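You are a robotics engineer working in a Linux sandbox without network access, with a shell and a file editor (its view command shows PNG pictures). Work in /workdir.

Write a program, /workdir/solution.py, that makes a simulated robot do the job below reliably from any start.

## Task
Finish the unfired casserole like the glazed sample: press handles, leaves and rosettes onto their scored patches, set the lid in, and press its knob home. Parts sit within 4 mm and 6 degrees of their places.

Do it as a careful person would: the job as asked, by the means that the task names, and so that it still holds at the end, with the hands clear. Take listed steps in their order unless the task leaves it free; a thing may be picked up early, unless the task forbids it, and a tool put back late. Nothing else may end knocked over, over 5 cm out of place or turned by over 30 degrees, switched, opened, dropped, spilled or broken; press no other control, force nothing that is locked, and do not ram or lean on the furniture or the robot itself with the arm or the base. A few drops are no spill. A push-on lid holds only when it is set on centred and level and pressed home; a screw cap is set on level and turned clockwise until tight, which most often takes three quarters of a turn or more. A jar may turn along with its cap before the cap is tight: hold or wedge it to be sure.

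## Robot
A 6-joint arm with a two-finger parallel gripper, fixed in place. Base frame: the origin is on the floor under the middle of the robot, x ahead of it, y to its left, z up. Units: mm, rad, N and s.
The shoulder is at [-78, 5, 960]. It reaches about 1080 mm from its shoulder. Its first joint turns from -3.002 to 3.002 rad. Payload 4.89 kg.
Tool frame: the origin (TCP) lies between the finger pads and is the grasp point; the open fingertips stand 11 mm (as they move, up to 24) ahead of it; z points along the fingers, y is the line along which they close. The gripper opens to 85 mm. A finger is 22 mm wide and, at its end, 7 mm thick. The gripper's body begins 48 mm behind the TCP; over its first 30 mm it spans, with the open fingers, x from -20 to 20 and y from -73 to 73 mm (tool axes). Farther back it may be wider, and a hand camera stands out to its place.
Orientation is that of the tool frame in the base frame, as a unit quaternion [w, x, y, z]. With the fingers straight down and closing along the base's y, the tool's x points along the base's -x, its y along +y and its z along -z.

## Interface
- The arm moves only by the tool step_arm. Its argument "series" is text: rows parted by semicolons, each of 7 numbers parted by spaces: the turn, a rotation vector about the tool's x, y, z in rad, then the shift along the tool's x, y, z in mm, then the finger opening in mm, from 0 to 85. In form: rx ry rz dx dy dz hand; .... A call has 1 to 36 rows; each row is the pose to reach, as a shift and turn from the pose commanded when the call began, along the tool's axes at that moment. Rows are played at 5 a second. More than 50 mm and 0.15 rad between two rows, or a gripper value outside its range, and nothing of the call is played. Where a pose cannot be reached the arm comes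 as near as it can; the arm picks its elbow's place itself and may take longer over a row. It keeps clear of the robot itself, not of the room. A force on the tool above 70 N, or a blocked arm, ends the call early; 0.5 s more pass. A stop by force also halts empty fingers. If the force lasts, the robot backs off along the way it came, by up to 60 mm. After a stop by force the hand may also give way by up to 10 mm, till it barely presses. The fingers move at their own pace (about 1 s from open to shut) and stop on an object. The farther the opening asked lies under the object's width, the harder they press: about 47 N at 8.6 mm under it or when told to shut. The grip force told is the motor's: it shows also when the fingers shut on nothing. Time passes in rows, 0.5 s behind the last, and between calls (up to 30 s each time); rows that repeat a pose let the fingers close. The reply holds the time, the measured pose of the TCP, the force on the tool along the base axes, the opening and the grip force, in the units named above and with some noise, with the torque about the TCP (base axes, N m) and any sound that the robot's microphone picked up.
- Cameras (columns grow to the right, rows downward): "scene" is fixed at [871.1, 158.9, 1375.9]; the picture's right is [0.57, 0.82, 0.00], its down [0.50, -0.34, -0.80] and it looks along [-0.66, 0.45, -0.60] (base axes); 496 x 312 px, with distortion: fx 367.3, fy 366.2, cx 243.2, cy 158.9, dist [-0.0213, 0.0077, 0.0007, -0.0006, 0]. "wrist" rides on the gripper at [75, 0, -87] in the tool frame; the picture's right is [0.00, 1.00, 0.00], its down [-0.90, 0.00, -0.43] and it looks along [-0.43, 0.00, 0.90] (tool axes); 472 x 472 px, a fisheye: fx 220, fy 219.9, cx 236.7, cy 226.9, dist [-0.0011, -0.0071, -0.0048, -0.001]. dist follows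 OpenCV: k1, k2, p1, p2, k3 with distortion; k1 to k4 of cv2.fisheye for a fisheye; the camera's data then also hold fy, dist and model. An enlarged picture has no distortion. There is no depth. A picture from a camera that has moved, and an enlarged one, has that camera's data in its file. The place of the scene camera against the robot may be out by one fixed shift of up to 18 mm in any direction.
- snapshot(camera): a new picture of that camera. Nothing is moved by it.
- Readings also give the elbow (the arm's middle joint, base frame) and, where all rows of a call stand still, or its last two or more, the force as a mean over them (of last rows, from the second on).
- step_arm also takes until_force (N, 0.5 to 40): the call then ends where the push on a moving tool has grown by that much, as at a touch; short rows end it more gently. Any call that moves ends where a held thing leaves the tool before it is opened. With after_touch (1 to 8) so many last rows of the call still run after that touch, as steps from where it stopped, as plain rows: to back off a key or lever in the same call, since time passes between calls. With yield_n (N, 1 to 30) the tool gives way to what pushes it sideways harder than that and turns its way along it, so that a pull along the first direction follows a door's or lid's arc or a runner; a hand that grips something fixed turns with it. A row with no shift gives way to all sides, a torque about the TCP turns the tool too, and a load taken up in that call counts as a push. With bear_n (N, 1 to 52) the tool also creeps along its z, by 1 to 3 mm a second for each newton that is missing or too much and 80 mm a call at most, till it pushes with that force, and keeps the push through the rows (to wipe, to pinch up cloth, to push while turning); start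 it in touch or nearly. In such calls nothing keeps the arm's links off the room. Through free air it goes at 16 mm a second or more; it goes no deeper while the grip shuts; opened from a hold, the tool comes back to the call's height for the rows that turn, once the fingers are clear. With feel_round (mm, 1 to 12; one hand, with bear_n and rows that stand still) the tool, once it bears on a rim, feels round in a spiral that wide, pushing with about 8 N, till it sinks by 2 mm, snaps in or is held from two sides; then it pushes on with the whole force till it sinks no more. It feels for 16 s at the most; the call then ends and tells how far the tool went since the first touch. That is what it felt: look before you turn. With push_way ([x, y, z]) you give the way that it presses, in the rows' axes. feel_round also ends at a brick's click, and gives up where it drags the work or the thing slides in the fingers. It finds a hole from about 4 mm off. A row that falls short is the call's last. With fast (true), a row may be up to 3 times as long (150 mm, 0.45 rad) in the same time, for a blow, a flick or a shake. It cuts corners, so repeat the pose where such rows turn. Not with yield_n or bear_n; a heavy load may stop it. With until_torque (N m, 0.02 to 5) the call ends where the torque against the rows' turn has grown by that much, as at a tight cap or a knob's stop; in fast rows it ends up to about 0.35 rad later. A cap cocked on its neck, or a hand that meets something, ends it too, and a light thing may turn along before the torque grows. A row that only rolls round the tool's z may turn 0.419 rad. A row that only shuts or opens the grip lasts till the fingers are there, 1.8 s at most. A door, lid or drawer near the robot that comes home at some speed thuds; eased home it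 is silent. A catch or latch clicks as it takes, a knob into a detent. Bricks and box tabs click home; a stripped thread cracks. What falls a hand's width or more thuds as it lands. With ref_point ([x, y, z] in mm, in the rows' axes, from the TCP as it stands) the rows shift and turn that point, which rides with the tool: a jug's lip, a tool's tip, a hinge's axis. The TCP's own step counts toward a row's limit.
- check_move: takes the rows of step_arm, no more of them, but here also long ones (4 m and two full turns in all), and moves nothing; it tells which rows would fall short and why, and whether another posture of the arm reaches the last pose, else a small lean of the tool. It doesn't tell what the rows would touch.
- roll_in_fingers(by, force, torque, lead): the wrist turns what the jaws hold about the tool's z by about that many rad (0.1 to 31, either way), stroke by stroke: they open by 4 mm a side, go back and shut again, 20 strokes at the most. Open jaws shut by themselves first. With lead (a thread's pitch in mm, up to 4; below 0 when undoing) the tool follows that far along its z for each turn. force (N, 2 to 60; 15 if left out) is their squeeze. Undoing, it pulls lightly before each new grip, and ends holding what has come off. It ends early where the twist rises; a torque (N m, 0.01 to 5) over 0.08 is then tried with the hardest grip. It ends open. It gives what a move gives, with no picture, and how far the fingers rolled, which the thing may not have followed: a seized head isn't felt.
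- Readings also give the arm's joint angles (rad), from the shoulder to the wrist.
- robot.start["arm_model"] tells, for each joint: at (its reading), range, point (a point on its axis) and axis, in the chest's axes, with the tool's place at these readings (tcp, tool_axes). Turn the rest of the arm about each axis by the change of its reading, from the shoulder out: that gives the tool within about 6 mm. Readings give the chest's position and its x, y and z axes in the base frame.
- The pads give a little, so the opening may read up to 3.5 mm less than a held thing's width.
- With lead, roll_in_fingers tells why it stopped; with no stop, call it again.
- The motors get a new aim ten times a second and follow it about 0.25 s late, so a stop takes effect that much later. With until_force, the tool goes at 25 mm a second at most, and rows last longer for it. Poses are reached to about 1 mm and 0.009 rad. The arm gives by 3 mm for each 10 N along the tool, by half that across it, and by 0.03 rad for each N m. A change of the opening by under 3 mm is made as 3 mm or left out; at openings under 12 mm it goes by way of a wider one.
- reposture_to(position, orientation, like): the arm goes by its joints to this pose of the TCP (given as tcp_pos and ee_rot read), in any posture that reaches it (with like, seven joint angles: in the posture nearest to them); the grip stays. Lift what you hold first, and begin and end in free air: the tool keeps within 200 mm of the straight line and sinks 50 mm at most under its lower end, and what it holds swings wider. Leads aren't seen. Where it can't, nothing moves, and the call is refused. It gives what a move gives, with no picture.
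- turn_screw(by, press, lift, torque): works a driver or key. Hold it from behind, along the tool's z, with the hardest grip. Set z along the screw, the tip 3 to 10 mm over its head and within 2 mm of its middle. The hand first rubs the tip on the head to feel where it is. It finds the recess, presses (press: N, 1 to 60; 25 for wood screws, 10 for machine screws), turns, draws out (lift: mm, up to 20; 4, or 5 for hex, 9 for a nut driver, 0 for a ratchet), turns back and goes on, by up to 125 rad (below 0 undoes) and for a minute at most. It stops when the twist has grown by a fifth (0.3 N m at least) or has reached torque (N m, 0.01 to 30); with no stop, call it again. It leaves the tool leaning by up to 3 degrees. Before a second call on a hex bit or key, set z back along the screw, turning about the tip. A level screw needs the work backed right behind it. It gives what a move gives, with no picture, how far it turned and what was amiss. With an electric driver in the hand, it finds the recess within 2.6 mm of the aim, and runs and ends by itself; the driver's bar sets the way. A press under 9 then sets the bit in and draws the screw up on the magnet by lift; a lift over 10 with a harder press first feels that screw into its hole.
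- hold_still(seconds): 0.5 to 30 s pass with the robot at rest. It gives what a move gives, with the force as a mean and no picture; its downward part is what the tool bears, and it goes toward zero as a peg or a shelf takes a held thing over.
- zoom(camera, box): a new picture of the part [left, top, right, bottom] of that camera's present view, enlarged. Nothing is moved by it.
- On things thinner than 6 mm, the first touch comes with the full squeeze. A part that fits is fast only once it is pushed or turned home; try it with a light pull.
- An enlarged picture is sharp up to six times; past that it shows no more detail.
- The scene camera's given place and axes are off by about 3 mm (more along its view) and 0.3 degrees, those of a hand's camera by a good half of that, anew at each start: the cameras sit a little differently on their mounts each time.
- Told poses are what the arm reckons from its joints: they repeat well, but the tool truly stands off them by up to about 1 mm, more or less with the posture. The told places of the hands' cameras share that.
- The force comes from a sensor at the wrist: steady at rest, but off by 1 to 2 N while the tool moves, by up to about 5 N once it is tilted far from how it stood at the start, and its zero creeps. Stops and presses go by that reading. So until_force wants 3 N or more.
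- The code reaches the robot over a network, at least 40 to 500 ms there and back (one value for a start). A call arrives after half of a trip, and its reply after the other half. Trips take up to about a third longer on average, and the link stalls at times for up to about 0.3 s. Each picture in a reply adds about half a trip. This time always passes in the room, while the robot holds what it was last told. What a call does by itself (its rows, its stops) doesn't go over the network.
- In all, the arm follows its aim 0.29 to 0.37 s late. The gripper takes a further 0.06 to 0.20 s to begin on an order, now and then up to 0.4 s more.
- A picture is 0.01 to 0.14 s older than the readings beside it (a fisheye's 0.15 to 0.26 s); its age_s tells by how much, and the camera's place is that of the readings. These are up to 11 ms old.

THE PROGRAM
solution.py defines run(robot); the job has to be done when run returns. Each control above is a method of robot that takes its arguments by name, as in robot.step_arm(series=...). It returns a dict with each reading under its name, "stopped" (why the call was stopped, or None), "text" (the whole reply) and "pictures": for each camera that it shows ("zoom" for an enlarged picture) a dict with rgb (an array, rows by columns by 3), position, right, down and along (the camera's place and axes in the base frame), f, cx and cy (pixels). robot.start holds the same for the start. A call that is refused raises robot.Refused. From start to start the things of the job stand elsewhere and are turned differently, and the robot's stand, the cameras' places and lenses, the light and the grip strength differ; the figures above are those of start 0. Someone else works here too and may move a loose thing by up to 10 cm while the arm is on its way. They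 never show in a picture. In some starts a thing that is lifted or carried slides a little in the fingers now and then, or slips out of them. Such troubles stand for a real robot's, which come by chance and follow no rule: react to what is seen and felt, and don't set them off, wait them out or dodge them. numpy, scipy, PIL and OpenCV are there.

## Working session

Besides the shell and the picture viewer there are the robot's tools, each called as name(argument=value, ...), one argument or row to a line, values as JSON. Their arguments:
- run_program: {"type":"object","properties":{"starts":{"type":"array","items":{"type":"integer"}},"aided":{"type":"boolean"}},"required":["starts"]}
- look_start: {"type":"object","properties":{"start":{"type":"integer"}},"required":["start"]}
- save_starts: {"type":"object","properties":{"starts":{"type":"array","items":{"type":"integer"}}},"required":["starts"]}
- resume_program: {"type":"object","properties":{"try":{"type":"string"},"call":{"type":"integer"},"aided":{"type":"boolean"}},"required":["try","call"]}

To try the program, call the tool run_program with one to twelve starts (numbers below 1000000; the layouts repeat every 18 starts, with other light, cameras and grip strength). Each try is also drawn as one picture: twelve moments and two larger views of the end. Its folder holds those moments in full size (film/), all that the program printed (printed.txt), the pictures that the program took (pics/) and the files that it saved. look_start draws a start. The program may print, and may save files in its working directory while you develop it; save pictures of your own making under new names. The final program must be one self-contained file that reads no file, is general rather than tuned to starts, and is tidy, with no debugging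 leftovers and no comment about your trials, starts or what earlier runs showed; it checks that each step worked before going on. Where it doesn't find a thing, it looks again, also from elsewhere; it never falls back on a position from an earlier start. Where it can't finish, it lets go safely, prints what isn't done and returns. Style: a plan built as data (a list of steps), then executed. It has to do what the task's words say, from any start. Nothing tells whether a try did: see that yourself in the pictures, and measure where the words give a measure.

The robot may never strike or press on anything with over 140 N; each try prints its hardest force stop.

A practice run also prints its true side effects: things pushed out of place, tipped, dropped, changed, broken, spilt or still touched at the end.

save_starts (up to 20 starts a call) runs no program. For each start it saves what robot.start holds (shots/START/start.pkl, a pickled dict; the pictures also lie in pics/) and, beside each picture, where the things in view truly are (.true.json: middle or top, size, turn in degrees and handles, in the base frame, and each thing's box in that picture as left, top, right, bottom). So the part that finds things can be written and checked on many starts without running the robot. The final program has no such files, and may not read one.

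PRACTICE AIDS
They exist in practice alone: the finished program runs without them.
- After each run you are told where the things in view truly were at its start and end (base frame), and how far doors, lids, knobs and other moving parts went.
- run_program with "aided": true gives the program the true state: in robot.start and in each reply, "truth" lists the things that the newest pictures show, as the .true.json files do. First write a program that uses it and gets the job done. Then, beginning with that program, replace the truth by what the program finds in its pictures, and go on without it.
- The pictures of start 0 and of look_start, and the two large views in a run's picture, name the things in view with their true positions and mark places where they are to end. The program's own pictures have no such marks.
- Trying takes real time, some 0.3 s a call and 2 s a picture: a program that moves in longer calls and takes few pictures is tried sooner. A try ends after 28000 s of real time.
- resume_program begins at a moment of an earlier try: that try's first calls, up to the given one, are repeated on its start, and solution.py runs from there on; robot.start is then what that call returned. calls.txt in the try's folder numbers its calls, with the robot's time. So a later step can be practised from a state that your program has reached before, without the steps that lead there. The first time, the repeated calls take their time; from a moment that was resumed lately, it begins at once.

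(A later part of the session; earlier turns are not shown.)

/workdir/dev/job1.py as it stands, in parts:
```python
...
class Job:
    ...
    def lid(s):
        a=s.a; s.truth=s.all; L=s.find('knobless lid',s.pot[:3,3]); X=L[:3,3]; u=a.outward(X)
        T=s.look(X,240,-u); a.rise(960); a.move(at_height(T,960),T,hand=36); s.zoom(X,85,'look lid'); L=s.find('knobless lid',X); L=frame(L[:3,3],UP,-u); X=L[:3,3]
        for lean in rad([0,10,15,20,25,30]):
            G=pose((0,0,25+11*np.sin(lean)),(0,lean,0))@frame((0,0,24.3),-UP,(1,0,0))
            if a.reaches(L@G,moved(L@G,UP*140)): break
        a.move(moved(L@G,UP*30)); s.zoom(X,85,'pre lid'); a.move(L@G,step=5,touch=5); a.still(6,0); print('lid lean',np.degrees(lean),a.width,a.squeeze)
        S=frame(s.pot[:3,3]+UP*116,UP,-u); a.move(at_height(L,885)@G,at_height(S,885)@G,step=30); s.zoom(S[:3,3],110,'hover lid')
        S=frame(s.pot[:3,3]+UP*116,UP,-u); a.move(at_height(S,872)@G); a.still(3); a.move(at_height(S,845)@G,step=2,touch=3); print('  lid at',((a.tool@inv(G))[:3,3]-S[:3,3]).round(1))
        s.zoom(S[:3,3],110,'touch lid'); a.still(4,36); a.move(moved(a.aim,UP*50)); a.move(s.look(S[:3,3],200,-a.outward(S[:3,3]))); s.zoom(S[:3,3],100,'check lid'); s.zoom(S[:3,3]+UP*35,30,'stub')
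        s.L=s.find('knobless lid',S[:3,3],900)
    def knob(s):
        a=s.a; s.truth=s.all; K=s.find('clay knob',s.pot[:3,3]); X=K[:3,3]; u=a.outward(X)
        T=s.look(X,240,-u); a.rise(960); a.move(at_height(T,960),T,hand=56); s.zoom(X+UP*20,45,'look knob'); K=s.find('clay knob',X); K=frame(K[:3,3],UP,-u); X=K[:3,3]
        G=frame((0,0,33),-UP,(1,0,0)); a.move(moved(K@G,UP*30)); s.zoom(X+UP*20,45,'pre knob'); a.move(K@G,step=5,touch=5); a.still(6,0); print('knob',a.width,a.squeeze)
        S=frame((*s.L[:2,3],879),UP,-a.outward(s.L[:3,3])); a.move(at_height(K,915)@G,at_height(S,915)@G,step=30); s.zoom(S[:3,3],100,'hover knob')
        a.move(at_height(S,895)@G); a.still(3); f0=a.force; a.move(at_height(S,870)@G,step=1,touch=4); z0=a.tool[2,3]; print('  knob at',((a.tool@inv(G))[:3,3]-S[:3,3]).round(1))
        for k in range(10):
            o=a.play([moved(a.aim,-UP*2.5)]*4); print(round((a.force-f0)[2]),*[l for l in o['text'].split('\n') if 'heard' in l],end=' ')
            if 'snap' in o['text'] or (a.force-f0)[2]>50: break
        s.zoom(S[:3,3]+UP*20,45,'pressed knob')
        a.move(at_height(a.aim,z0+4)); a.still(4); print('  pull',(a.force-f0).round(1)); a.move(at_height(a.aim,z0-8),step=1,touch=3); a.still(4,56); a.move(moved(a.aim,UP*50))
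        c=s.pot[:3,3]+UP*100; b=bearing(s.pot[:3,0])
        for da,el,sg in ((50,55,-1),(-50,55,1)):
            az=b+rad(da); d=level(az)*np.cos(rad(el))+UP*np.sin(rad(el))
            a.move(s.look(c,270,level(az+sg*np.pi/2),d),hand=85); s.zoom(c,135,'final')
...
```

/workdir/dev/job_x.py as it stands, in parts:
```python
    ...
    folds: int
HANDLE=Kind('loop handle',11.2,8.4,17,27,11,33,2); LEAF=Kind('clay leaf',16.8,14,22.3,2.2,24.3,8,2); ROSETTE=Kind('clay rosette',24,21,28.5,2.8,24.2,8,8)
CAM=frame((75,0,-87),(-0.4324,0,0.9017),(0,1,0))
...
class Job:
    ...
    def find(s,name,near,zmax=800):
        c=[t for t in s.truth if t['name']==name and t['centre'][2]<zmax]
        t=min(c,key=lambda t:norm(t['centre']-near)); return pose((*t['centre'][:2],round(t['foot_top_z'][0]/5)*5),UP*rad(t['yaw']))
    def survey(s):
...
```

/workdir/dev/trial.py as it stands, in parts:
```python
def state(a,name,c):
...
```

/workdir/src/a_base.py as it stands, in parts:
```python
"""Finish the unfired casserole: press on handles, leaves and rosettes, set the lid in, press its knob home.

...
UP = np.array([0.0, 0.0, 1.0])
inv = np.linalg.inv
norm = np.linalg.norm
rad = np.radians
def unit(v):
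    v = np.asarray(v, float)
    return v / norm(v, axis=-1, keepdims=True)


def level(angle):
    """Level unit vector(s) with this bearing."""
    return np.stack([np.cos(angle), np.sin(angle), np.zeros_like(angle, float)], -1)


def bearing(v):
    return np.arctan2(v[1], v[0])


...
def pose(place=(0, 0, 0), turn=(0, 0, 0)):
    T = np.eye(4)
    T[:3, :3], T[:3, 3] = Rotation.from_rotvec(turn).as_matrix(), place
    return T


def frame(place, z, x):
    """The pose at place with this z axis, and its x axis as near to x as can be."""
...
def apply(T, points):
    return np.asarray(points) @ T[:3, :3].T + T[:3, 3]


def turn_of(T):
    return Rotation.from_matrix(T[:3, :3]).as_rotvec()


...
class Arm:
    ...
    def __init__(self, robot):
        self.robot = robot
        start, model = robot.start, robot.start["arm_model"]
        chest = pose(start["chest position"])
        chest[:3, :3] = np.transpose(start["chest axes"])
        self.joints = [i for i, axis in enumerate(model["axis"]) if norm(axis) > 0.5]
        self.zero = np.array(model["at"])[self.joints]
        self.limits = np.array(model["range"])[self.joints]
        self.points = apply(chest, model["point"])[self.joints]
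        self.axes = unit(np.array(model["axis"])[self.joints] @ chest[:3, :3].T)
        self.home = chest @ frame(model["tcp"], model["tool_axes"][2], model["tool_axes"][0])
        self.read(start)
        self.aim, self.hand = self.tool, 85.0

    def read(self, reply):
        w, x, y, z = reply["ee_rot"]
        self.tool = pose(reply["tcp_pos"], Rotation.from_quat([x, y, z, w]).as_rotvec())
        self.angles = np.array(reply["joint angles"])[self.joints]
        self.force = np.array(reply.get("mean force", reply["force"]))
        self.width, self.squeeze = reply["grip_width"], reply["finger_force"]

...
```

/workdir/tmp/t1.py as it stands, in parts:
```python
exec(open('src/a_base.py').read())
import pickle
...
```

```bash
cd /workdir; cat > src/b_shapes.py <<'E'


# ---------------------------------------------------------------- shapes


class Shape:
    """A solid given by its signed distance function. Its origin is the middle of its foot."""

    def __init__(self, distance, radius, height, shell=1.5, tries=300000):
        self.distance, self.radius, self.height = distance, radius, height
        low, high = np.array([-radius, -radius, 0]) - shell, np.array([radius, radius, height]) + shell
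        cloud = np.random.default_rng(0).uniform(low, high, (tries, 3))
        cloud = cloud[abs(distance(cloud) - 0.6 * shell) < 0.4 * shell]
        for _ in range(2):
            slope = np.stack([distance(cloud + d) - distance(cloud - d) for d in 0.1 * np.eye(3)], -1) / 0.2
            self.normals = unit(slope + 1e-9)
            self.points = cloud - self.normals * (distance(cloud) / (norm(slope, axis=1) + 1e-9))[:, None]
            cloud = self.points + self.normals * shell / 2

    def hides(self, points, eye):
        steps = np.linspace(0, 1, 24)[1:, None] ** 2 * 2 * self.radius
        return self.distance(points[:, None] + unit(eye - points)[:, None] * steps).min(1) < -0.3

    def outline(self, eye):
        """Points where the line of sight grazes the solid, the best first, and their outward directions."""
        slant = abs(np.einsum("ij,ij->i", self.normals, unit(self.points - eye)))
        chosen = np.flatnonzero(slant < 0.1)
        chosen = chosen[np.argsort(slant[chosen])]
        return self.points[chosen], self.normals[chosen]


def turned(profile, swell=lambda angle: 1):
    """Distance function of a profile (radius, height) swept round z; swell scales the radius by the bearing."""
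    corners = np.array(profile, float)
    corners = np.vstack([corners, corners[::-1] * (-1, 1)])
    r, z = np.arange(0, corners[:, 0].max() + 8, 0.25), np.arange(-8, corners[:, 1].max() + 8, 0.25)
    grid = np.stack(np.meshgrid(r, z, indexing="ij"), -1)
    table, inside = np.full(grid.shape[:2], np.inf), np.zeros(grid.shape[:2], bool)
    for a, b in zip(corners, np.roll(corners, 1, 0)):
        share = np.clip((grid - a) @ (b - a) / ((b - a) @ (b - a)), 0, 1)
        table = np.minimum(table, norm(grid - a - share[..., None] * (b - a), axis=-1))
        if a[1] != b[1]:
            crossing = a[0] + (z - a[1]) * (b[0] - a[0]) / (b[1] - a[1])
            inside ^= ((a[1] > z) != (b[1] > z)) & (r[:, None] < crossing)
    table[inside] *= -1

    def distance(p):
        radius = np.hypot(p[..., 0], p[..., 1]) / swell(np.arctan2(p[..., 1], p[..., 0]))
        return ndimage.map_coordinates(table, [4 * radius, 4 * (p[..., 2] + 8)], order=1, mode="nearest")
    return distance


HANDLE_FOOT = turned([(8, 0), (8, 1), (6, 6)])


def handle_distance(p):
    x, y, z = abs(p[..., 0]), p[..., 1], p[..., 2]
    arch = np.sqrt((np.hypot(x, np.maximum(z - 6, 0)) - 21) ** 2 + y ** 2 + np.minimum(z - 6, 0) ** 2) - 6
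    return np.minimum(arch, HANDLE_FOOT(np.stack([x - 21, y, z], -1)))


def leaf_swell(angle):
    across = 10.8 * abs(np.sin(angle))
    return (np.sqrt(across ** 2 + 16 ** 2) - across) / 8.5


def rosette_swell(angle):
    return 0.92 + 0.08 * np.cos(8 * angle)


SEAT = frame((87.6, 0, 93), (1, 0, 1), (0, 1, 0))
PATCHES = {90: (34, 12), -90: (34, 12), 54: (18, 10), -54: (18, 10), 18: (14, 14), -18: (14, 14)}


def seat_on(pot, degrees):
    """The pose of a scored patch: z stands out of the pot's shoulder, x runs round the pot."""
    return pot @ pose(turn=UP * rad(degrees)) @ SEAT


class Pot(Shape):
    """The casserole on its bat. Its x axis points between the two round patches."""

    def __init__(self):
        profile = [(110, 0), (110, 8), (70, 8), (85, 22), (97, 42), (102, 60), (100, 73), (95, 84), (87, 92.5), (78, 101),
                   (73, 110), (74, 117), (78.5, 118.5), (80, 122), (78.5, 125), (75, 126), (71.5, 125), (69.5, 122),
                   (69, 116), (61, 116), (61, 110), (70, 98), (92, 70), (92, 50), (65, 15)]
        super().__init__(turned(profile), 110, 126, shell=3, tries=1200000)
        ring = level(np.linspace(0, 2 * np.pi, 120, endpoint=False))
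        self.patches = [(seat_on(np.eye(4), degrees), ring * (a, b, 0), unit(ring * (b, a, 0)))
                        for degrees, (a, b) in PATCHES.items()]

    def outline(self, eye):
        curves = [(apply(seat, points), normals @ seat[:3, :3].T) for seat, points, normals in self.patches
                  if unit(eye - seat[:3, 3]) @ seat[:3, 2] > 0.3]
        return tuple(map(np.vstack, zip(*curves, super().outline(eye))))


HANDLE = Shape(handle_distance, 29, 33, tries=600000)
LEAF = Shape(turned([(8.5, 0), (8.5, 5.5), (7, 8)], leaf_swell), 17, 8, tries=100000)
ROSETTE = Shape(turned([(12, 0), (12, 5.5), (11, 7), (3.5, 7), (3, 8)], rosette_swell), 12, 8, tries=100000)
LID = Shape(turned([(66.5, 0), (66.5, 5), (50, 13), (30, 20), (8, 23), (8, 34), (7, 35)]), 67, 35, shell=2.5, tries=600000)
KNOB = Shape(turned([(13, 0), (13, 3), (11, 10), (13, 16), (19, 20), (19, 25), (16, 28)]), 19, 28, tries=150000)
POT = Pot()
E
cat > src/c_sight.py <<'E'


# ---------------------------------------------------------------- sight


def sample(image, pixels):
    """Image values at an array (rows, columns, 2) of pixel places; zero outside."""
    return cv2.remap(image, np.ascontiguousarray(pixels, np.float32), None, cv2.INTER_LINEAR)


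def blur(image, sigma):
    return cv2.GaussianBlur(image, (0, 0), sigma) if sigma else image


def fingertips(opening):
    """How far the fingertips stand ahead of the TCP."""
    return np.interp(opening, (0, 25, 40, 60, 85), (24.3, 24.2, 23, 19.5, 11))


class View:
    """A picture of the hand camera, with the camera's pose and the hand's state."""

    def __init__(self, picture, tool, opening, mount):
        self.picture, self.tool, self.opening = picture, tool, opening
        self.camera = pose(picture["position"] + tool[:3, :3] @ mount)
        self.camera[:3, :3] = np.column_stack([picture["right"], picture["down"], picture["along"]])
        self.eye = self.camera[:3, 3]
        red, green, blue = np.log(np.moveaxis(picture["rgb"].astype(np.float32), -1, 0) + 12)
        self.colour = np.dstack([green, red - green, green - blue])
        self.fields = {}

    def project(self, points):
        p, c = self.picture, (points - self.eye) @ self.camera[:3, :3]
        side = np.hypot(c[..., 0], c[..., 1]) + 1e-9
        if p.get("model") == "fisheye":
            angle = np.arctan2(side, c[..., 2])
            scale = angle * np.polyval([*p["dist"][::-1], 1], angle ** 2) / side
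        else:
            scale = 1 / np.maximum(c[..., 2], 1e-3)
        return c[..., :2] * scale[..., None] * (p["f"], p.get("fy", p["f"])) + (p["cx"], p["cy"])

    def shows(self, points):
        """Which points are in the picture and not behind the gripper."""
        pixels, (rows, columns) = self.project(points), self.colour.shape[:2]
        inside = ((pixels > 4) & (pixels < (columns - 5, rows - 5))).all(-1)
        inside &= unit(points - self.eye) @ self.camera[:3, 2] > 0.45
        eye, ends = apply(inv(self.tool), self.eye), apply(inv(self.tool), points)
        for x in np.linspace(-12, 12, 5):
            share = (eye[0] - x) / np.maximum(eye[0] - ends[..., 0], 1e-3)
            side = abs(eye[1] + share * (ends[..., 1] - eye[1])) - self.opening / 2
            back = fingertips(self.opening) + 1 - (eye[2] + share * (ends[..., 2] - eye[2]))
            inside &= (share > 1) | (back < 0) | ((back < 55) & ((side < -1) | (side > 10 + 0.7 * back)))
        return inside

    def edges(self, sigma):
        """The field of edges, evened in strength, as the cosine and sine of twice their direction."""
        if not self.fields:
            colour = blur(self.colour * np.float32((1, 2, 1.5)), 1.0)
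            dy, dx = np.gradient(colour, axis=(0, 1))
            xx, yy, xy = (dx * dx).sum(-1), (dy * dy).sum(-1), (dx * dy).sum(-1)
            self.fields[0] = np.dstack([xx - yy, 2 * xy]) / (2 * blur(xx + yy, 3) + 0.012 ** 2)[..., None]
        if sigma not in self.fields:
            self.fields[sigma] = blur(self.fields[0], sigma)
        return self.fields[sigma]

    def outline(self, shape, T, covers=(), spacing=5):
        """The outline of a shape at pose T as seen here: points (shape's frame), pixels, outward directions."""
        eye = apply(inv(T), self.eye)
        points, normals = shape.outline(eye)
        pixels = self.project(apply(T, points))
        chosen = np.unique(np.floor(pixels / spacing) @ (1, 1e4), return_index=True)[1]
        chosen = chosen[self.shows(apply(T, points[chosen]))]
        for other, place in ((shape, T), *covers):
            chosen = chosen[~other.hides(apply(inv(place) @ T, points[chosen]), apply(inv(place), self.eye))]
        points, pixels = points[chosen], pixels[chosen]
        along = self.project(apply(T, points + 0.1 * np.cross(normals[chosen], unit(points - eye)))) - pixels
        outward = self.project(apply(T, points + 0.1 * normals[chosen])) - pixels
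        across = unit(along[:, ::-1] * (1, -1) + 1e-12)
        return points, pixels, across * np.sign((across * outward).sum(1))[:, None]


def doubled(directions):
    x, y = directions.T
    return np.float32(np.column_stack([x * x - y * y, 2 * x * y]))


def fit(shape, guess, views, spread, covers=(), pivot=(0, 0, 0)):
    """Lay a shape's outline on the edges in the views. Gives its pose and the share of the outline found.

    spread tells how far the guess may be out: along and about (degrees) the shape's axes, turning round pivot.
    """
    rng, scale = np.random.default_rng(0), np.r_[spread[:3], rad(spread[3:])]
    axes = np.diag(scale)[scale > 0]

    def placed(change):
        step = change @ axes
        return guess @ pose(pivot + step[:3], step[3:]) @ pose(-np.array(pivot))

    best, cover, count = np.zeros(len(axes)), np.eye(len(axes)), 1500
    for sigma in (5, 2.5, 1.2, 0):
        traces = []
        for view in views:
            points, pixels, outward = view.outline(shape, placed(best), covers)
            if len(points) > 10:
                slopes = [view.project(apply(placed(best + d), points)) - pixels for d in 0.01 * np.eye(len(axes))]
                traces.append((view, np.float32(pixels), np.float32(slopes).reshape(len(axes), -1) * 100, outward))
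        if not traces:
            return guess, 0.0
        start, total = best, sum(len(trace[1]) for trace in traces)
        for _ in range(3):
            changes = np.vstack([best, rng.multivariate_normal(best, cover, count)])
            scores = sum(np.einsum("kij,ij->k", sample(view.edges(sigma), pixels + (np.float32(changes - start) @ slopes)
                                                       .reshape(len(changes), -1, 2)), doubled(outward))
                         for view, pixels, slopes, outward in traces) / total
            order = np.argsort(0.01 * scores.max() * (changes ** 2).sum(1) - scores)
            best, elite, count = changes[order[0]], changes[order[:20]], 300
            cover = 0.25 * cover + (elite - best).T @ (elite - best) / len(elite)
    found = 0
    for view, pixels, slopes, outward in traces:
        near = pixels + ((best - start) @ slopes).reshape(-1, 2) + outward * np.arange(-1, 2)[:, None, None]
        found += ((sample(view.edges(0), near) * doubled(outward)).sum(-1).max(0) > 0.4).sum()
    return placed(best), found / total
E
cat > tmp/off.py <<'E'
import sys,pickle,time,glob,re
exec(''.join(open('/workdir/src/'+f).read() for f in ('a_base.py','b_shapes.py','c_sight.py')))
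np.set_printoptions(precision=1,suppress=True,linewidth=200)
RUNS=['039_start1','040_start0','040_start5','040_start10','040_start14','040_start16']
def load(r): return pickle.load(open(f'/workdir/runs/{r}/log.pkl','rb'))
def V(l,m=np.zeros(3)):
    v=View(l,l['tool'],l['w'],m); v.l=l; return v
def draw(v,items,txt='',k=1):
    im=np.ascontiguousarray(v.picture['rgb'][...,::-1]); im=cv2.resize(im,None,fx=k,fy=k,interpolation=cv2.INTER_CUBIC)
    for (s,T,*c),col in zip(items,[(255,255,0),(255,0,255),(0,0,255),(0,255,0)]*3):
        for p in v.outline(s,T,*c)[1]: cv2.circle(im,tuple(np.int32(((p+.5)*k-.5)*16)),8,col,-1,cv2.LINE_AA,4)
    cv2.putText(im,txt,(4,14),0,0.5,(255,255,255),1,cv2.LINE_AA); return im
def sheet(ims,n,sz=None,name='m'):
    ims=[cv2.resize(i,(sz,sz),interpolation=cv2.INTER_AREA) if sz else i for i in ims]
    while len(ims)%n: ims.append(np.zeros_like(ims[0]))
    cv2.imwrite(f'/workdir/tmp/{name}.png',np.vstack([np.hstack(ims[r:r+n]) for r in range(0,len(ims),n)]))
def tpot(l):
    t=[t for t in l['truth'] if t['name']=='unfired casserole']
    return pose((*t[0]['centre'][:2],740),UP*rad(t[0]['yaw']+270)) if t else l['pot']
def tpart(l,name):
    v=V(l); c=[t for t in l['truth'] if t['name']==name and t['centre'][2]<800]
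    t=min(c,key=lambda t:norm(v.project(np.array(t['centre']))-236)); return pose((*t['centre'][:2],round(t['foot_top_z'][0]/5)*5),UP*rad(t['yaw']))
def diff(A,B): D=inv(A)@B; return np.r_[D[:3,3],np.degrees(turn_of(D))]
NAMES={'loop handle':HANDLE,'clay leaf':LEAF,'clay rosette':ROSETTE,'knobless lid':LID,'clay knob':KNOB}
E
cat > tmp/p1.py <<'E'
import time; t0=time.time()
exec(open('tmp/off.py').read()); print(time.time()-t0,[len(s.points) for s in (*NAMES.values(),POT)])
L=load('040_start5'); ims=[]
for i in (2,3,7):
    v=V(L[i]); T0=tpot(L[i]); t0=time.time(); T,q=fit(POT,T0,[v],(3,3,2,0,0,2)); print(diff(T0,T),q,time.time()-t0); ims.append(draw(v,[(POT,T)]))
for i,n in ((5,'loop handle'),(6,'loop handle'),(27,'clay leaf'),(28,'clay leaf'),(43,'clay rosette'),(44,'clay rosette'),(59,'knobless lid'),(60,'knobless lid'),(66,'clay knob')):
    v=V(L[i]); T0=tpart(L[i],n); t0=time.time(); T,q=fit(NAMES[n],T0,[v],(3,3,0,0,0,3)); print(diff(T0,T),q,time.time()-t0); ims.append(draw(v,[(NAMES[n],T)]))
sheet(ims,4)
E
python3 tmp/p1.py
```

```text
1.6185600757598877 [21650, 13662, 21043, 52351, 16657, 98594]
[-2.5 -2.1 -2.9  0.   0.   0.1] 0.9028697571743929 0.08308291435241699
[-2.3 -0.8 -3.2  0.   0.  -0. ] 0.8711538461538462 0.0795145034790039
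[-1.2 -2.7 -1.2  0.   0.  -0. ] 0.7218045112781954 0.06924819946289062
[ 1.1  1.6  0.   0.   0.  -0.3] 0.7333333333333333 0.04134988784790039
[-0.2  2.4  0.   0.   0.   0.5] 0.6666666666666666 0.04000401496887207
[0.8 1.3 0.  0.  0.  0.3] 0.9230769230769231 0.03506660461425781
[ 0.2  0.8  0.   0.   0.  -3.1] 0.8450704225352113 0.03233623504638672
[-1.2  0.   0.   0.   0.  -0.2] 0.6153846153846154 0.04041552543640137
[-0.9 -0.1  0.   0.   0.   0.7] 0.6907216494845361 0.03695988655090332
[-1.3 -1.2  0.   0.   0.   1.9] 0.9559748427672956 0.0402224063873291
[-0.7 -1.6  0.   0.   0.   0.7] 0.9209039548022598 0.040483951568603516
[ 2.  -1.   0.   0.   0.   0.3] 0.6276595744680851 0.033423662185668945
```

View /workdir/tmp/m.png

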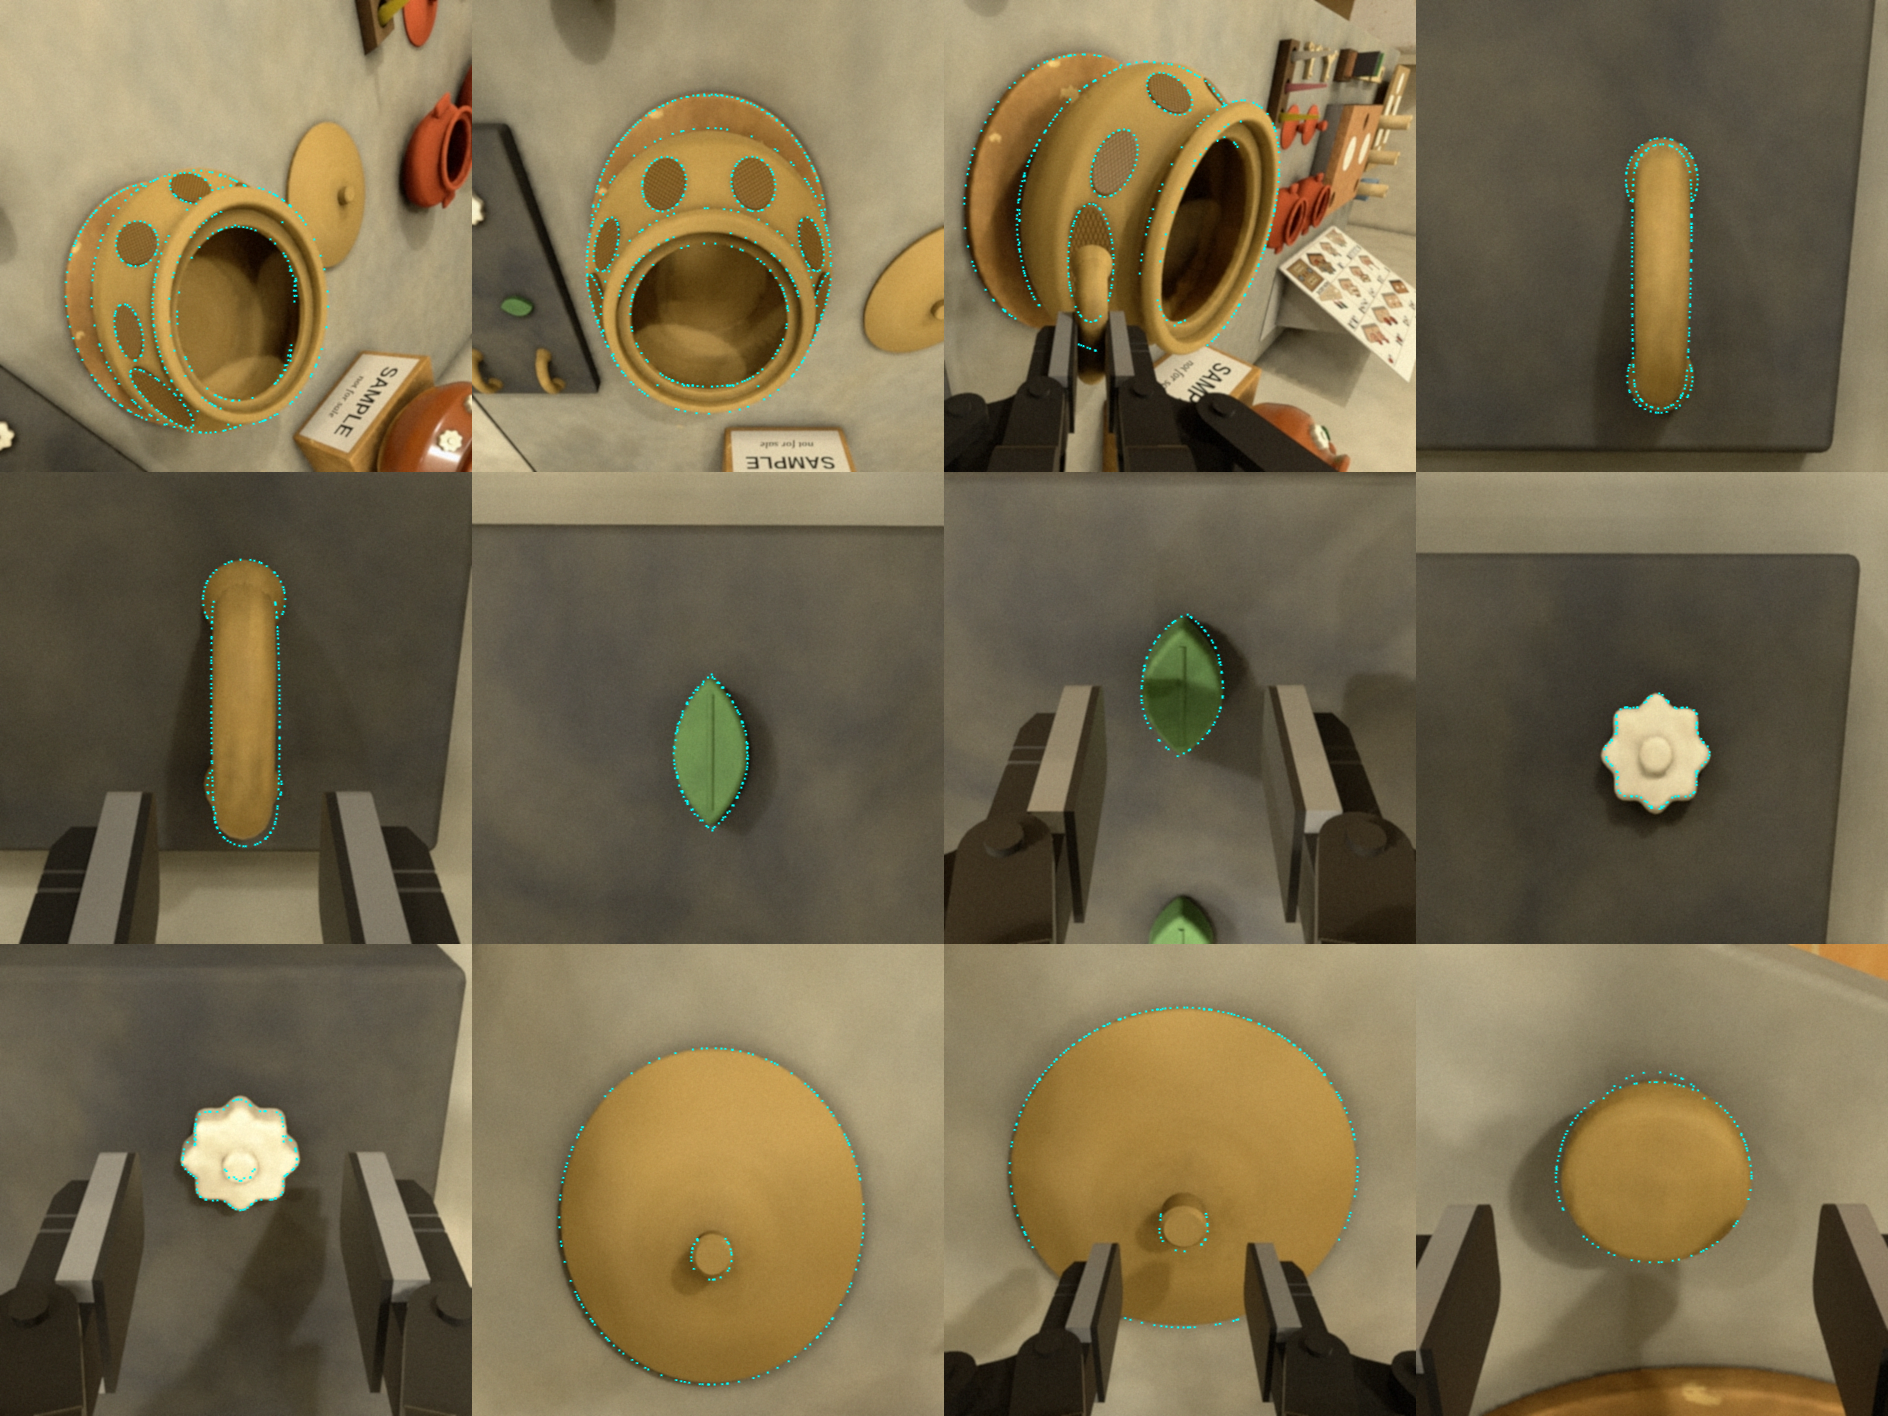

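```bash
cd /workdir; cat > tmp/cal1.py <<'E'
exec(open('tmp/off.py').read())
def peaks(v,px,out,R=5):
    s=np.arange(-R,R+.01,.25); near=px+out*s[:,None,None]
    e=(sample(v.edges(0),near)*doubled(out)).sum(-1); k=e.argmax(0); ok=(e.max(0)>.45)&(k>0)&(k<len(s)-1)
    return px+out*s[k][:,None],ok
ring=level(np.linspace(0,2*np.pi,48,endpoint=False))
def patch_pts(g,deg):
    a,b=g[3:9].reshape(3,2)[[90,54,18].index(abs(deg))]; S=pose(turn=UP*rad(deg))@frame((g[0],0,g[1]),(np.cos(rad(g[2])),0,np.sin(rad(g[2]))),(0,1,0))
    return S,apply(S,ring*(a,b,0)),unit(ring*(b,a,0))@S[:3,:3].T
g=np.array([87.6,93,45,34,12,18,10,14,14.]); data=[]
for ri,r in enumerate(RUNS):
    L=load(r); done=[]
    for i,l in enumerate(L):
        if l['tag']=='pot' or l['tag'].startswith(('hoverw','check ')) and 'lid' not in l['tag']:
            v=V(l); T0=tpot(l); T,q=fit(POT,T0,[v],(3,3,2,0,0,2))
            for deg in PATCHES:
                if deg in done or (l['tag'].startswith('check') and deg==list(PATCHES)[len(done)]) : continue
                if l['tag'].startswith('hoverw') and deg==list(PATCHES)[len(done)] and abs(deg)==90: continue
                S,P,N=patch_pts(g,deg)
                if unit(apply(inv(T),v.eye)-S[:3,3])@S[:3,2]<.55: continue
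                px=v.project(apply(T,P)); tg=np.roll(px,-1,0)-np.roll(px,1,0); out=unit(tg[:,::-1]*(1,-1)); 
                if ((px-px.mean(0))*out).sum()<0: out=-out
                t,ok=peaks(v,px,out,3); ok&=v.shows(apply(T,P))
                if ok.sum()>30: data.append((ri,i,v,T0,deg,t,out,ok))
            if l['tag'].startswith('check'): done.append(list(PATCHES)[len(done)])
keys=sorted({(d[0],2 if d[2].l['tag']=='pot' else d[1]) for d in data}); print(len(data),len(keys))
def res(x):
    g=x[:9]; M=x[9:9+36].reshape(6,6); Pp=x[45:].reshape(-1,3); out=[]
    for ri,i,v,T0,deg,t,n,ok in data:
        p=Pp[keys.index((ri,2 if v.l['tag']=='pot' else i))]; T=T0@pose((p[0],p[1],0),UP*rad(p[2])); X=apply(T,patch_pts(g,deg)[1])
        C=v.tool@pose((75,0,-87)); X=apply(C@inv(pose(M[ri,:3],rad(M[ri,3:])))@inv(C),X)
        out.append(((v.project(X)-t)*n).sum(1)[ok]*.3)
    return np.concatenate(out+[Pp.ravel()/.4,M[:,3:].ravel()/.15])
x=least_squares(res,np.r_[g,np.zeros(36+3*len(keys))],loss='soft_l1',f_scale=.5,max_nfev=12).x
np.set_printoptions(precision=2); print(x[:9]); print(x[9:45].reshape(6,6)); print(x[45:].reshape(-1,3).std(0), np.median(abs(res(x)))/.3)
pickle.dump(x[9:45].reshape(6,6),open('tmp/mounts.pkl','wb'))
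for r in RUNS: l=load(r)[0]; print(apply(inv(l['tool']),l['position']))
E
time python3 tmp/cal1.py
```

```text
116 42
[86.55 92.74 46.56 33.38 12.07 17.61  9.82 13.62 13.29]
[[-2.65 -2.35  2.88 -0.07 -0.16 -0.05]
 [ 0.6  -0.93  1.99  0.07 -0.11 -0.07]
 [ 0.55 -0.88 -1.78  0.    0.02 -0.02]
 [-0.38 -1.31 -0.98 -0.03 -0.16 -0.01]
 [-2.59 -0.8   0.68 -0.03  0.02  0.01]
 [-2.09 -2.18  0.43  0.01  0.05 -0.04]]
[0.33 0.36 0.24] 0.4022179157639101
[ 76.12   0.85 -88.42]
[ 76.08   1.1  -88.45]
[ 76.09   0.94 -88.17]
[ 76.05   0.87 -88.3 ]
[ 76.07   0.83 -88.03]
[ 76.34   0.72 -88.6 ]
real	0m29.800s
user	0m36.837s
sys	0m0.833s
```

```bash
cd /workdir; python3 - <<'E'
import re
s=open('src/b_shapes.py').read()
s=s.replace("SEAT = frame((87.6, 0, 93), (1, 0, 1), (0, 1, 0))","SEAT = frame((87.3, 0, 93.3), (np.sin(rad(46)), 0, np.cos(rad(46))), (0, 1, 0))")
s=s.replace("{90: (34, 12), -90: (34, 12), 54: (18, 10), -54: (18, 10), 18: (14, 14), -18: (14, 14)}","{90: (33.4, 12), -90: (33.4, 12), 54: (17.6, 9.8), -54: (17.6, 9.8), 18: (13.5, 13.5), -18: (13.5, 13.5)}")
s=s.replace("ring * (a, b, 0), unit","ring * (a, b, 0) - 0.9 * UP, unit")
s=s.replace("(102, 60), (100, 73), (95, 84), (87, 92.5), (78, 101)","(101, 60), (99, 73), (93.5, 84), (86, 92), (77.5, 100.5)")
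open('src/b_shapes.py','w').write(s)
E
cat >> tmp/off.py <<'E'
MOUNTS=dict(zip(RUNS,pickle.load(open('/workdir/tmp/mounts.pkl','rb'))))
def VM(l,r):
    M=MOUNTS[r]; v=V(l,M[:3]); R=l['tool'][:3,:3]; v.camera[:3,:3]=R@pose(turn=rad(M[3:]))[:3,:3]@R.T@v.camera[:3,:3]; return v
def vote(acc,v,shape,T,to2d,R=3,covers=()):
    P,px,out=v.outline(shape,T,covers); eye=apply(inv(T),v.eye)
    allp,alln=shape.outline(eye); from scipy.spatial import cKDTree; N=alln[cKDTree(allp).query(P)[1]]
    s=np.arange(-R,R+.01,.05); Q=P+N*s[:,None,None]; e=(sample(v.edges(0),v.project(apply(T,Q)))*doubled(out)).sum(-1)
    k=e.argmax(0); ok=e.max(0)>.5; acc.append((to2d(Q[k,np.arange(len(k))])[ok],to2d(P)[ok]))
def plot(acc,lo,hi,k,grid):
    im=np.full((int((hi[1]-lo[1])*k),int((hi[0]-lo[0])*k),3),255,np.uint8); f=lambda p:np.int32(np.stack([(p[...,0]-lo[0])*k,(hi[1]-p[...,1])*k],-1))
    for x in np.arange(np.ceil(lo[0]/grid)*grid,hi[0],grid): cv2.line(im,tuple(f(np.array([x,lo[1]]))),tuple(f(np.array([x,hi[1]]))),(215,215,215)); cv2.putText(im,f'{x:g}',(int((x-lo[0])*k)+1,12),0,.35,(0,0,0))
    for y in np.arange(np.ceil(lo[1]/grid)*grid,hi[1],grid): cv2.line(im,tuple(f(np.array([lo[0],y]))),tuple(f(np.array([hi[0],y]))),(215,215,215)); cv2.putText(im,f'{y:g}',(0,int((hi[1]-y)*k)-1),0,.35,(0,0,0))
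    for j,col in ((1,(0,0,255)),(0,(0,0,0))):
        p=f(np.vstack([a[j] for a in acc])); p=p[(p>=0).all(1)&(p<im.shape[1::-1]).all(1)]; im[p[:,1],p[:,0]]=col
    return im
rz=lambda P:np.stack([np.hypot(P[:,0],P[:,1]),P[:,2]],-1)
E
cat > tmp/cal2.py <<'E'
exec(open('tmp/off.py').read())
acc=[]; BODY=Shape.__new__(Shape); BODY.__dict__=POT.__dict__; Q=[]
for r in RUNS:
    for l in load(r):
        if l['tag']=='pot' or l['tag'].startswith(('hoverw','easedw','check ')) and 'lid' not in l['tag']:
            v=VM(l,r); T0=tpot(l); T,q=fit(POT,T0,[v],(1,1,0,0,0,1)); vote(acc,v,BODY,T,rz,3); Q.append([*diff(T0,T)[[0,1,5]],q])
print(np.mean(Q,0),np.std(Q,0))
a=plot(acc,(55,-5),(115,131),9,5); b=plot(acc,(55,105),(88,131),24,2)
a2=np.full((a.shape[0],a.shape[1]+b.shape[1],3),255,np.uint8); a2[:,:a.shape[1]]=a; a2[:b.shape[0],a.shape[1]:]=b; cv2.imwrite('tmp/m.png',a2)
E
python3 tmp/cal2.py
```

```text
[-0.7 -0.2 -0.1  0.7] [0.8 0.8 0.5 0.1]
```

View /workdir/tmp/m.png

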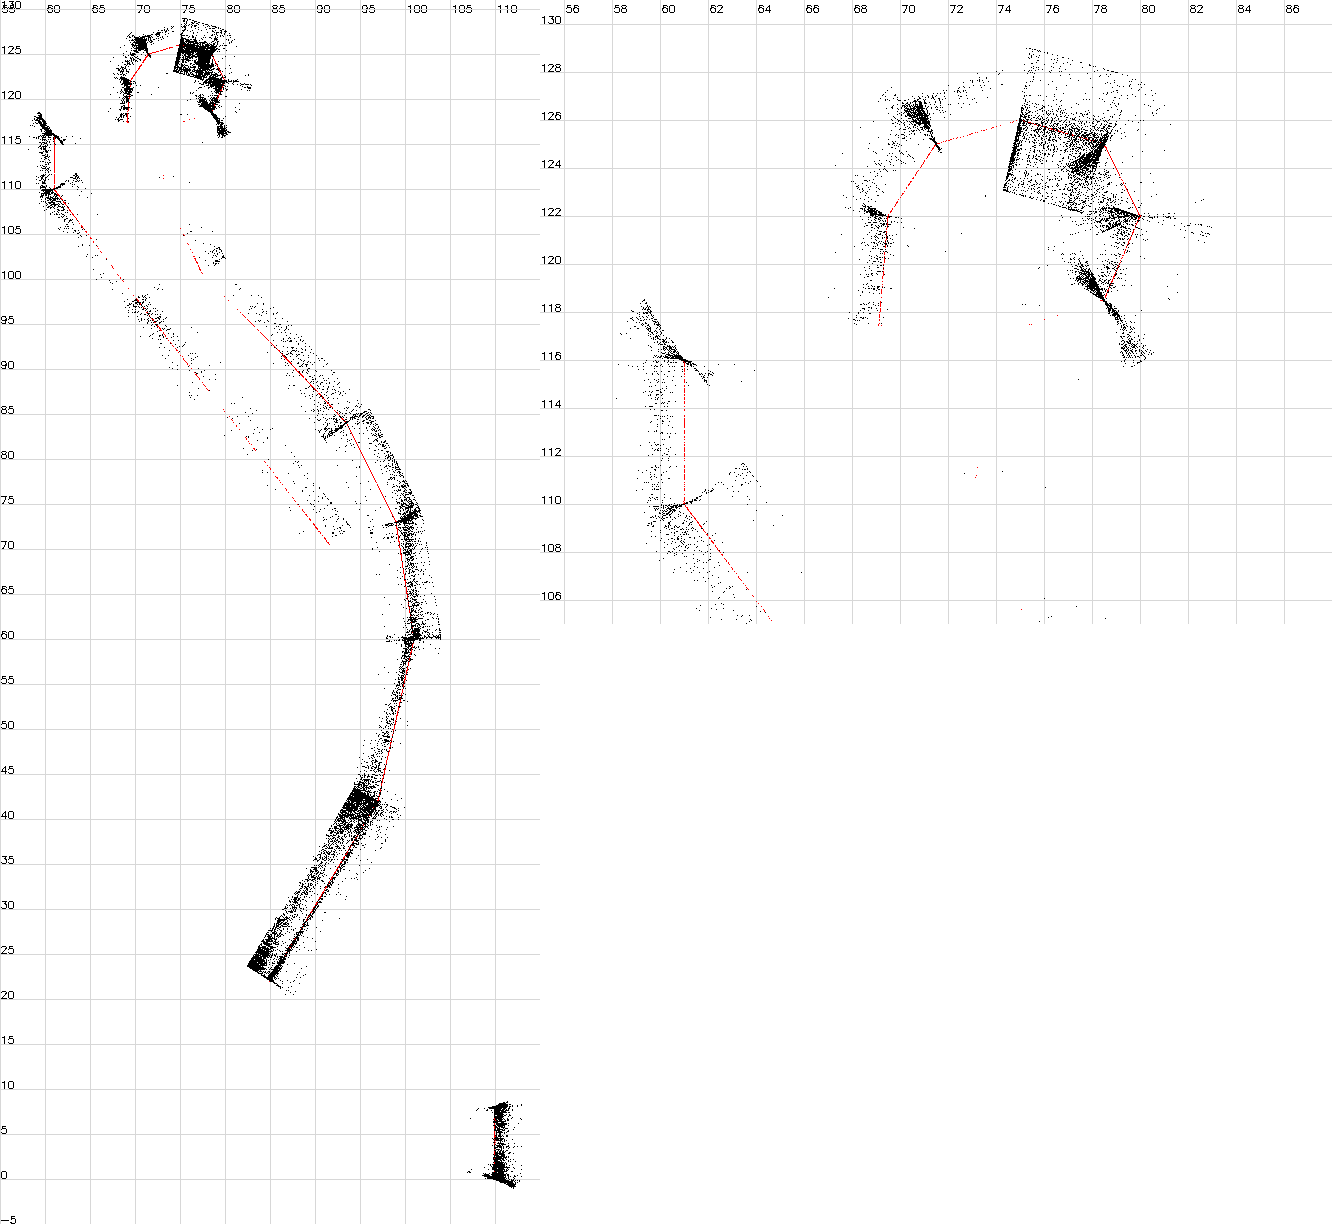

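```bash
cd /workdir; cat > tmp/cal3.py <<'E'
exec(open('tmp/off.py').read())
def ridge(items,centre,r0,span,name,dth=4,ds=.1):
    # tangent-line votes round a ring feature: angle of the normal in the r-z plane against distance from centre
    s=np.arange(r0-span,r0+span,ds); A=np.zeros((360//dth,len(s))); C=np.zeros(360//dth)
    phi=np.linspace(0,2*np.pi,240,endpoint=False); E=level(phi)
    for v,T,shape in items:
        eye=apply(inv(T),v.eye); c=E*centre[0]+UP*centre[1]
        for sg in (1,-1):
            d=eye-c; dr=(d*E).sum(1); dz=d[:,2]; base=np.arctan2(dz,dr); D=np.hypot(dr,dz)
            th=base+sg*np.arccos(np.clip(s[:,None]/D,-1,1)); N=E*np.cos(th)[...,None]+UP*np.sin(th)[...,None]; P=c+N*s[:,None,None]
            px=v.project(apply(T,P)); m=len(s)//2; tg=np.roll(px[m],-1,0)-np.roll(px[m],1,0); out=unit(tg[:,::-1]*(1,-1))
            ok=v.shows(apply(T,P[m]))&~shape.hides(P[m]+N[m]*2,eye); e=(sample(v.edges(0),px)*doubled(out)).sum(-1)
            k=(np.degrees(th)%360/dth).astype(int)%len(A); 
            np.add.at(A,(k[:,ok],np.arange(len(s))[:,None]+0*k[:,ok]),e[:,ok]); np.add.at(C,k[m,ok],1)
    A/=np.maximum(C,20)[:,None]; im=cv2.resize(np.uint8(np.clip(A.T[::-1]*300,0,255)),(720,260),interpolation=cv2.INTER_NEAREST); im=cv2.cvtColor(im,cv2.COLOR_GRAY2BGR)
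    for y in np.arange(np.ceil(s[0]),s[-1],1 if span<7 else 2): yy=int(260*(s[-1]-y)/(s[-1]-s[0])); cv2.line(im,(18,yy),(720,yy),(90,40,0)); cv2.putText(im,f'{y:g}',(0,yy+3),0,.33,(0,255,255))
    for x in range(0,360,30): cv2.putText(im,str(x),(2*x,258),0,.33,(0,255,255)); cv2.line(im,(2*x,0),(2*x,248),(90,40,0))
    cv2.putText(im,f'{name} {centre}',(300,12),0,.45,(0,255,0)); return im
if __name__=='__main__':
    items=[]; lids=[]; knobs=[]; seated=[]
    for r in RUNS:
        for l in load(r):
            if l['tag']=='pot' or l['tag'].startswith(('hoverw','easedw','check ')) and 'lid' not in l['tag']: items.append((VM(l,r),tpot(l),POT))
            if l['tag'] in('look lid','pre lid'): v=VM(l,r); lids.append((v,fit(LID,tpart(l,'knobless lid'),[v],(1,1,0,0,0,0))[0],LID))
            if l['tag'] in('pot','over2'):
                v=VM(l,r)
                for n,li in (('knobless lid',lids),('clay knob',knobs)):
                    if any(t['name']==n for t in l['truth']) and l['tag']=='pot': li.append((v,tpart(l,n),NAMES[n]))
            if l['tag'] in('look knob','pre knob'): v=VM(l,r); knobs.append((v,tpart(l,'clay knob'),KNOB))
    sheet([ridge(items,(74,122),5,5,'rim'),ridge(items,(64,113),5,5,'ledge'),ridge(items,(50,60),49,8,'belly'),ridge(items,(106,4),5,4,'bat'),ridge(lids,(63,3),4,4,'lid'),ridge(lids,(5,32),3.5,3,'stub'),ridge(knobs,(14,23),5,4,'knob'),ridge(knobs,(8,3),4,4,'knobfoot')],2)
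E
python3 tmp/cal3.py
```

```text
(no output)
```

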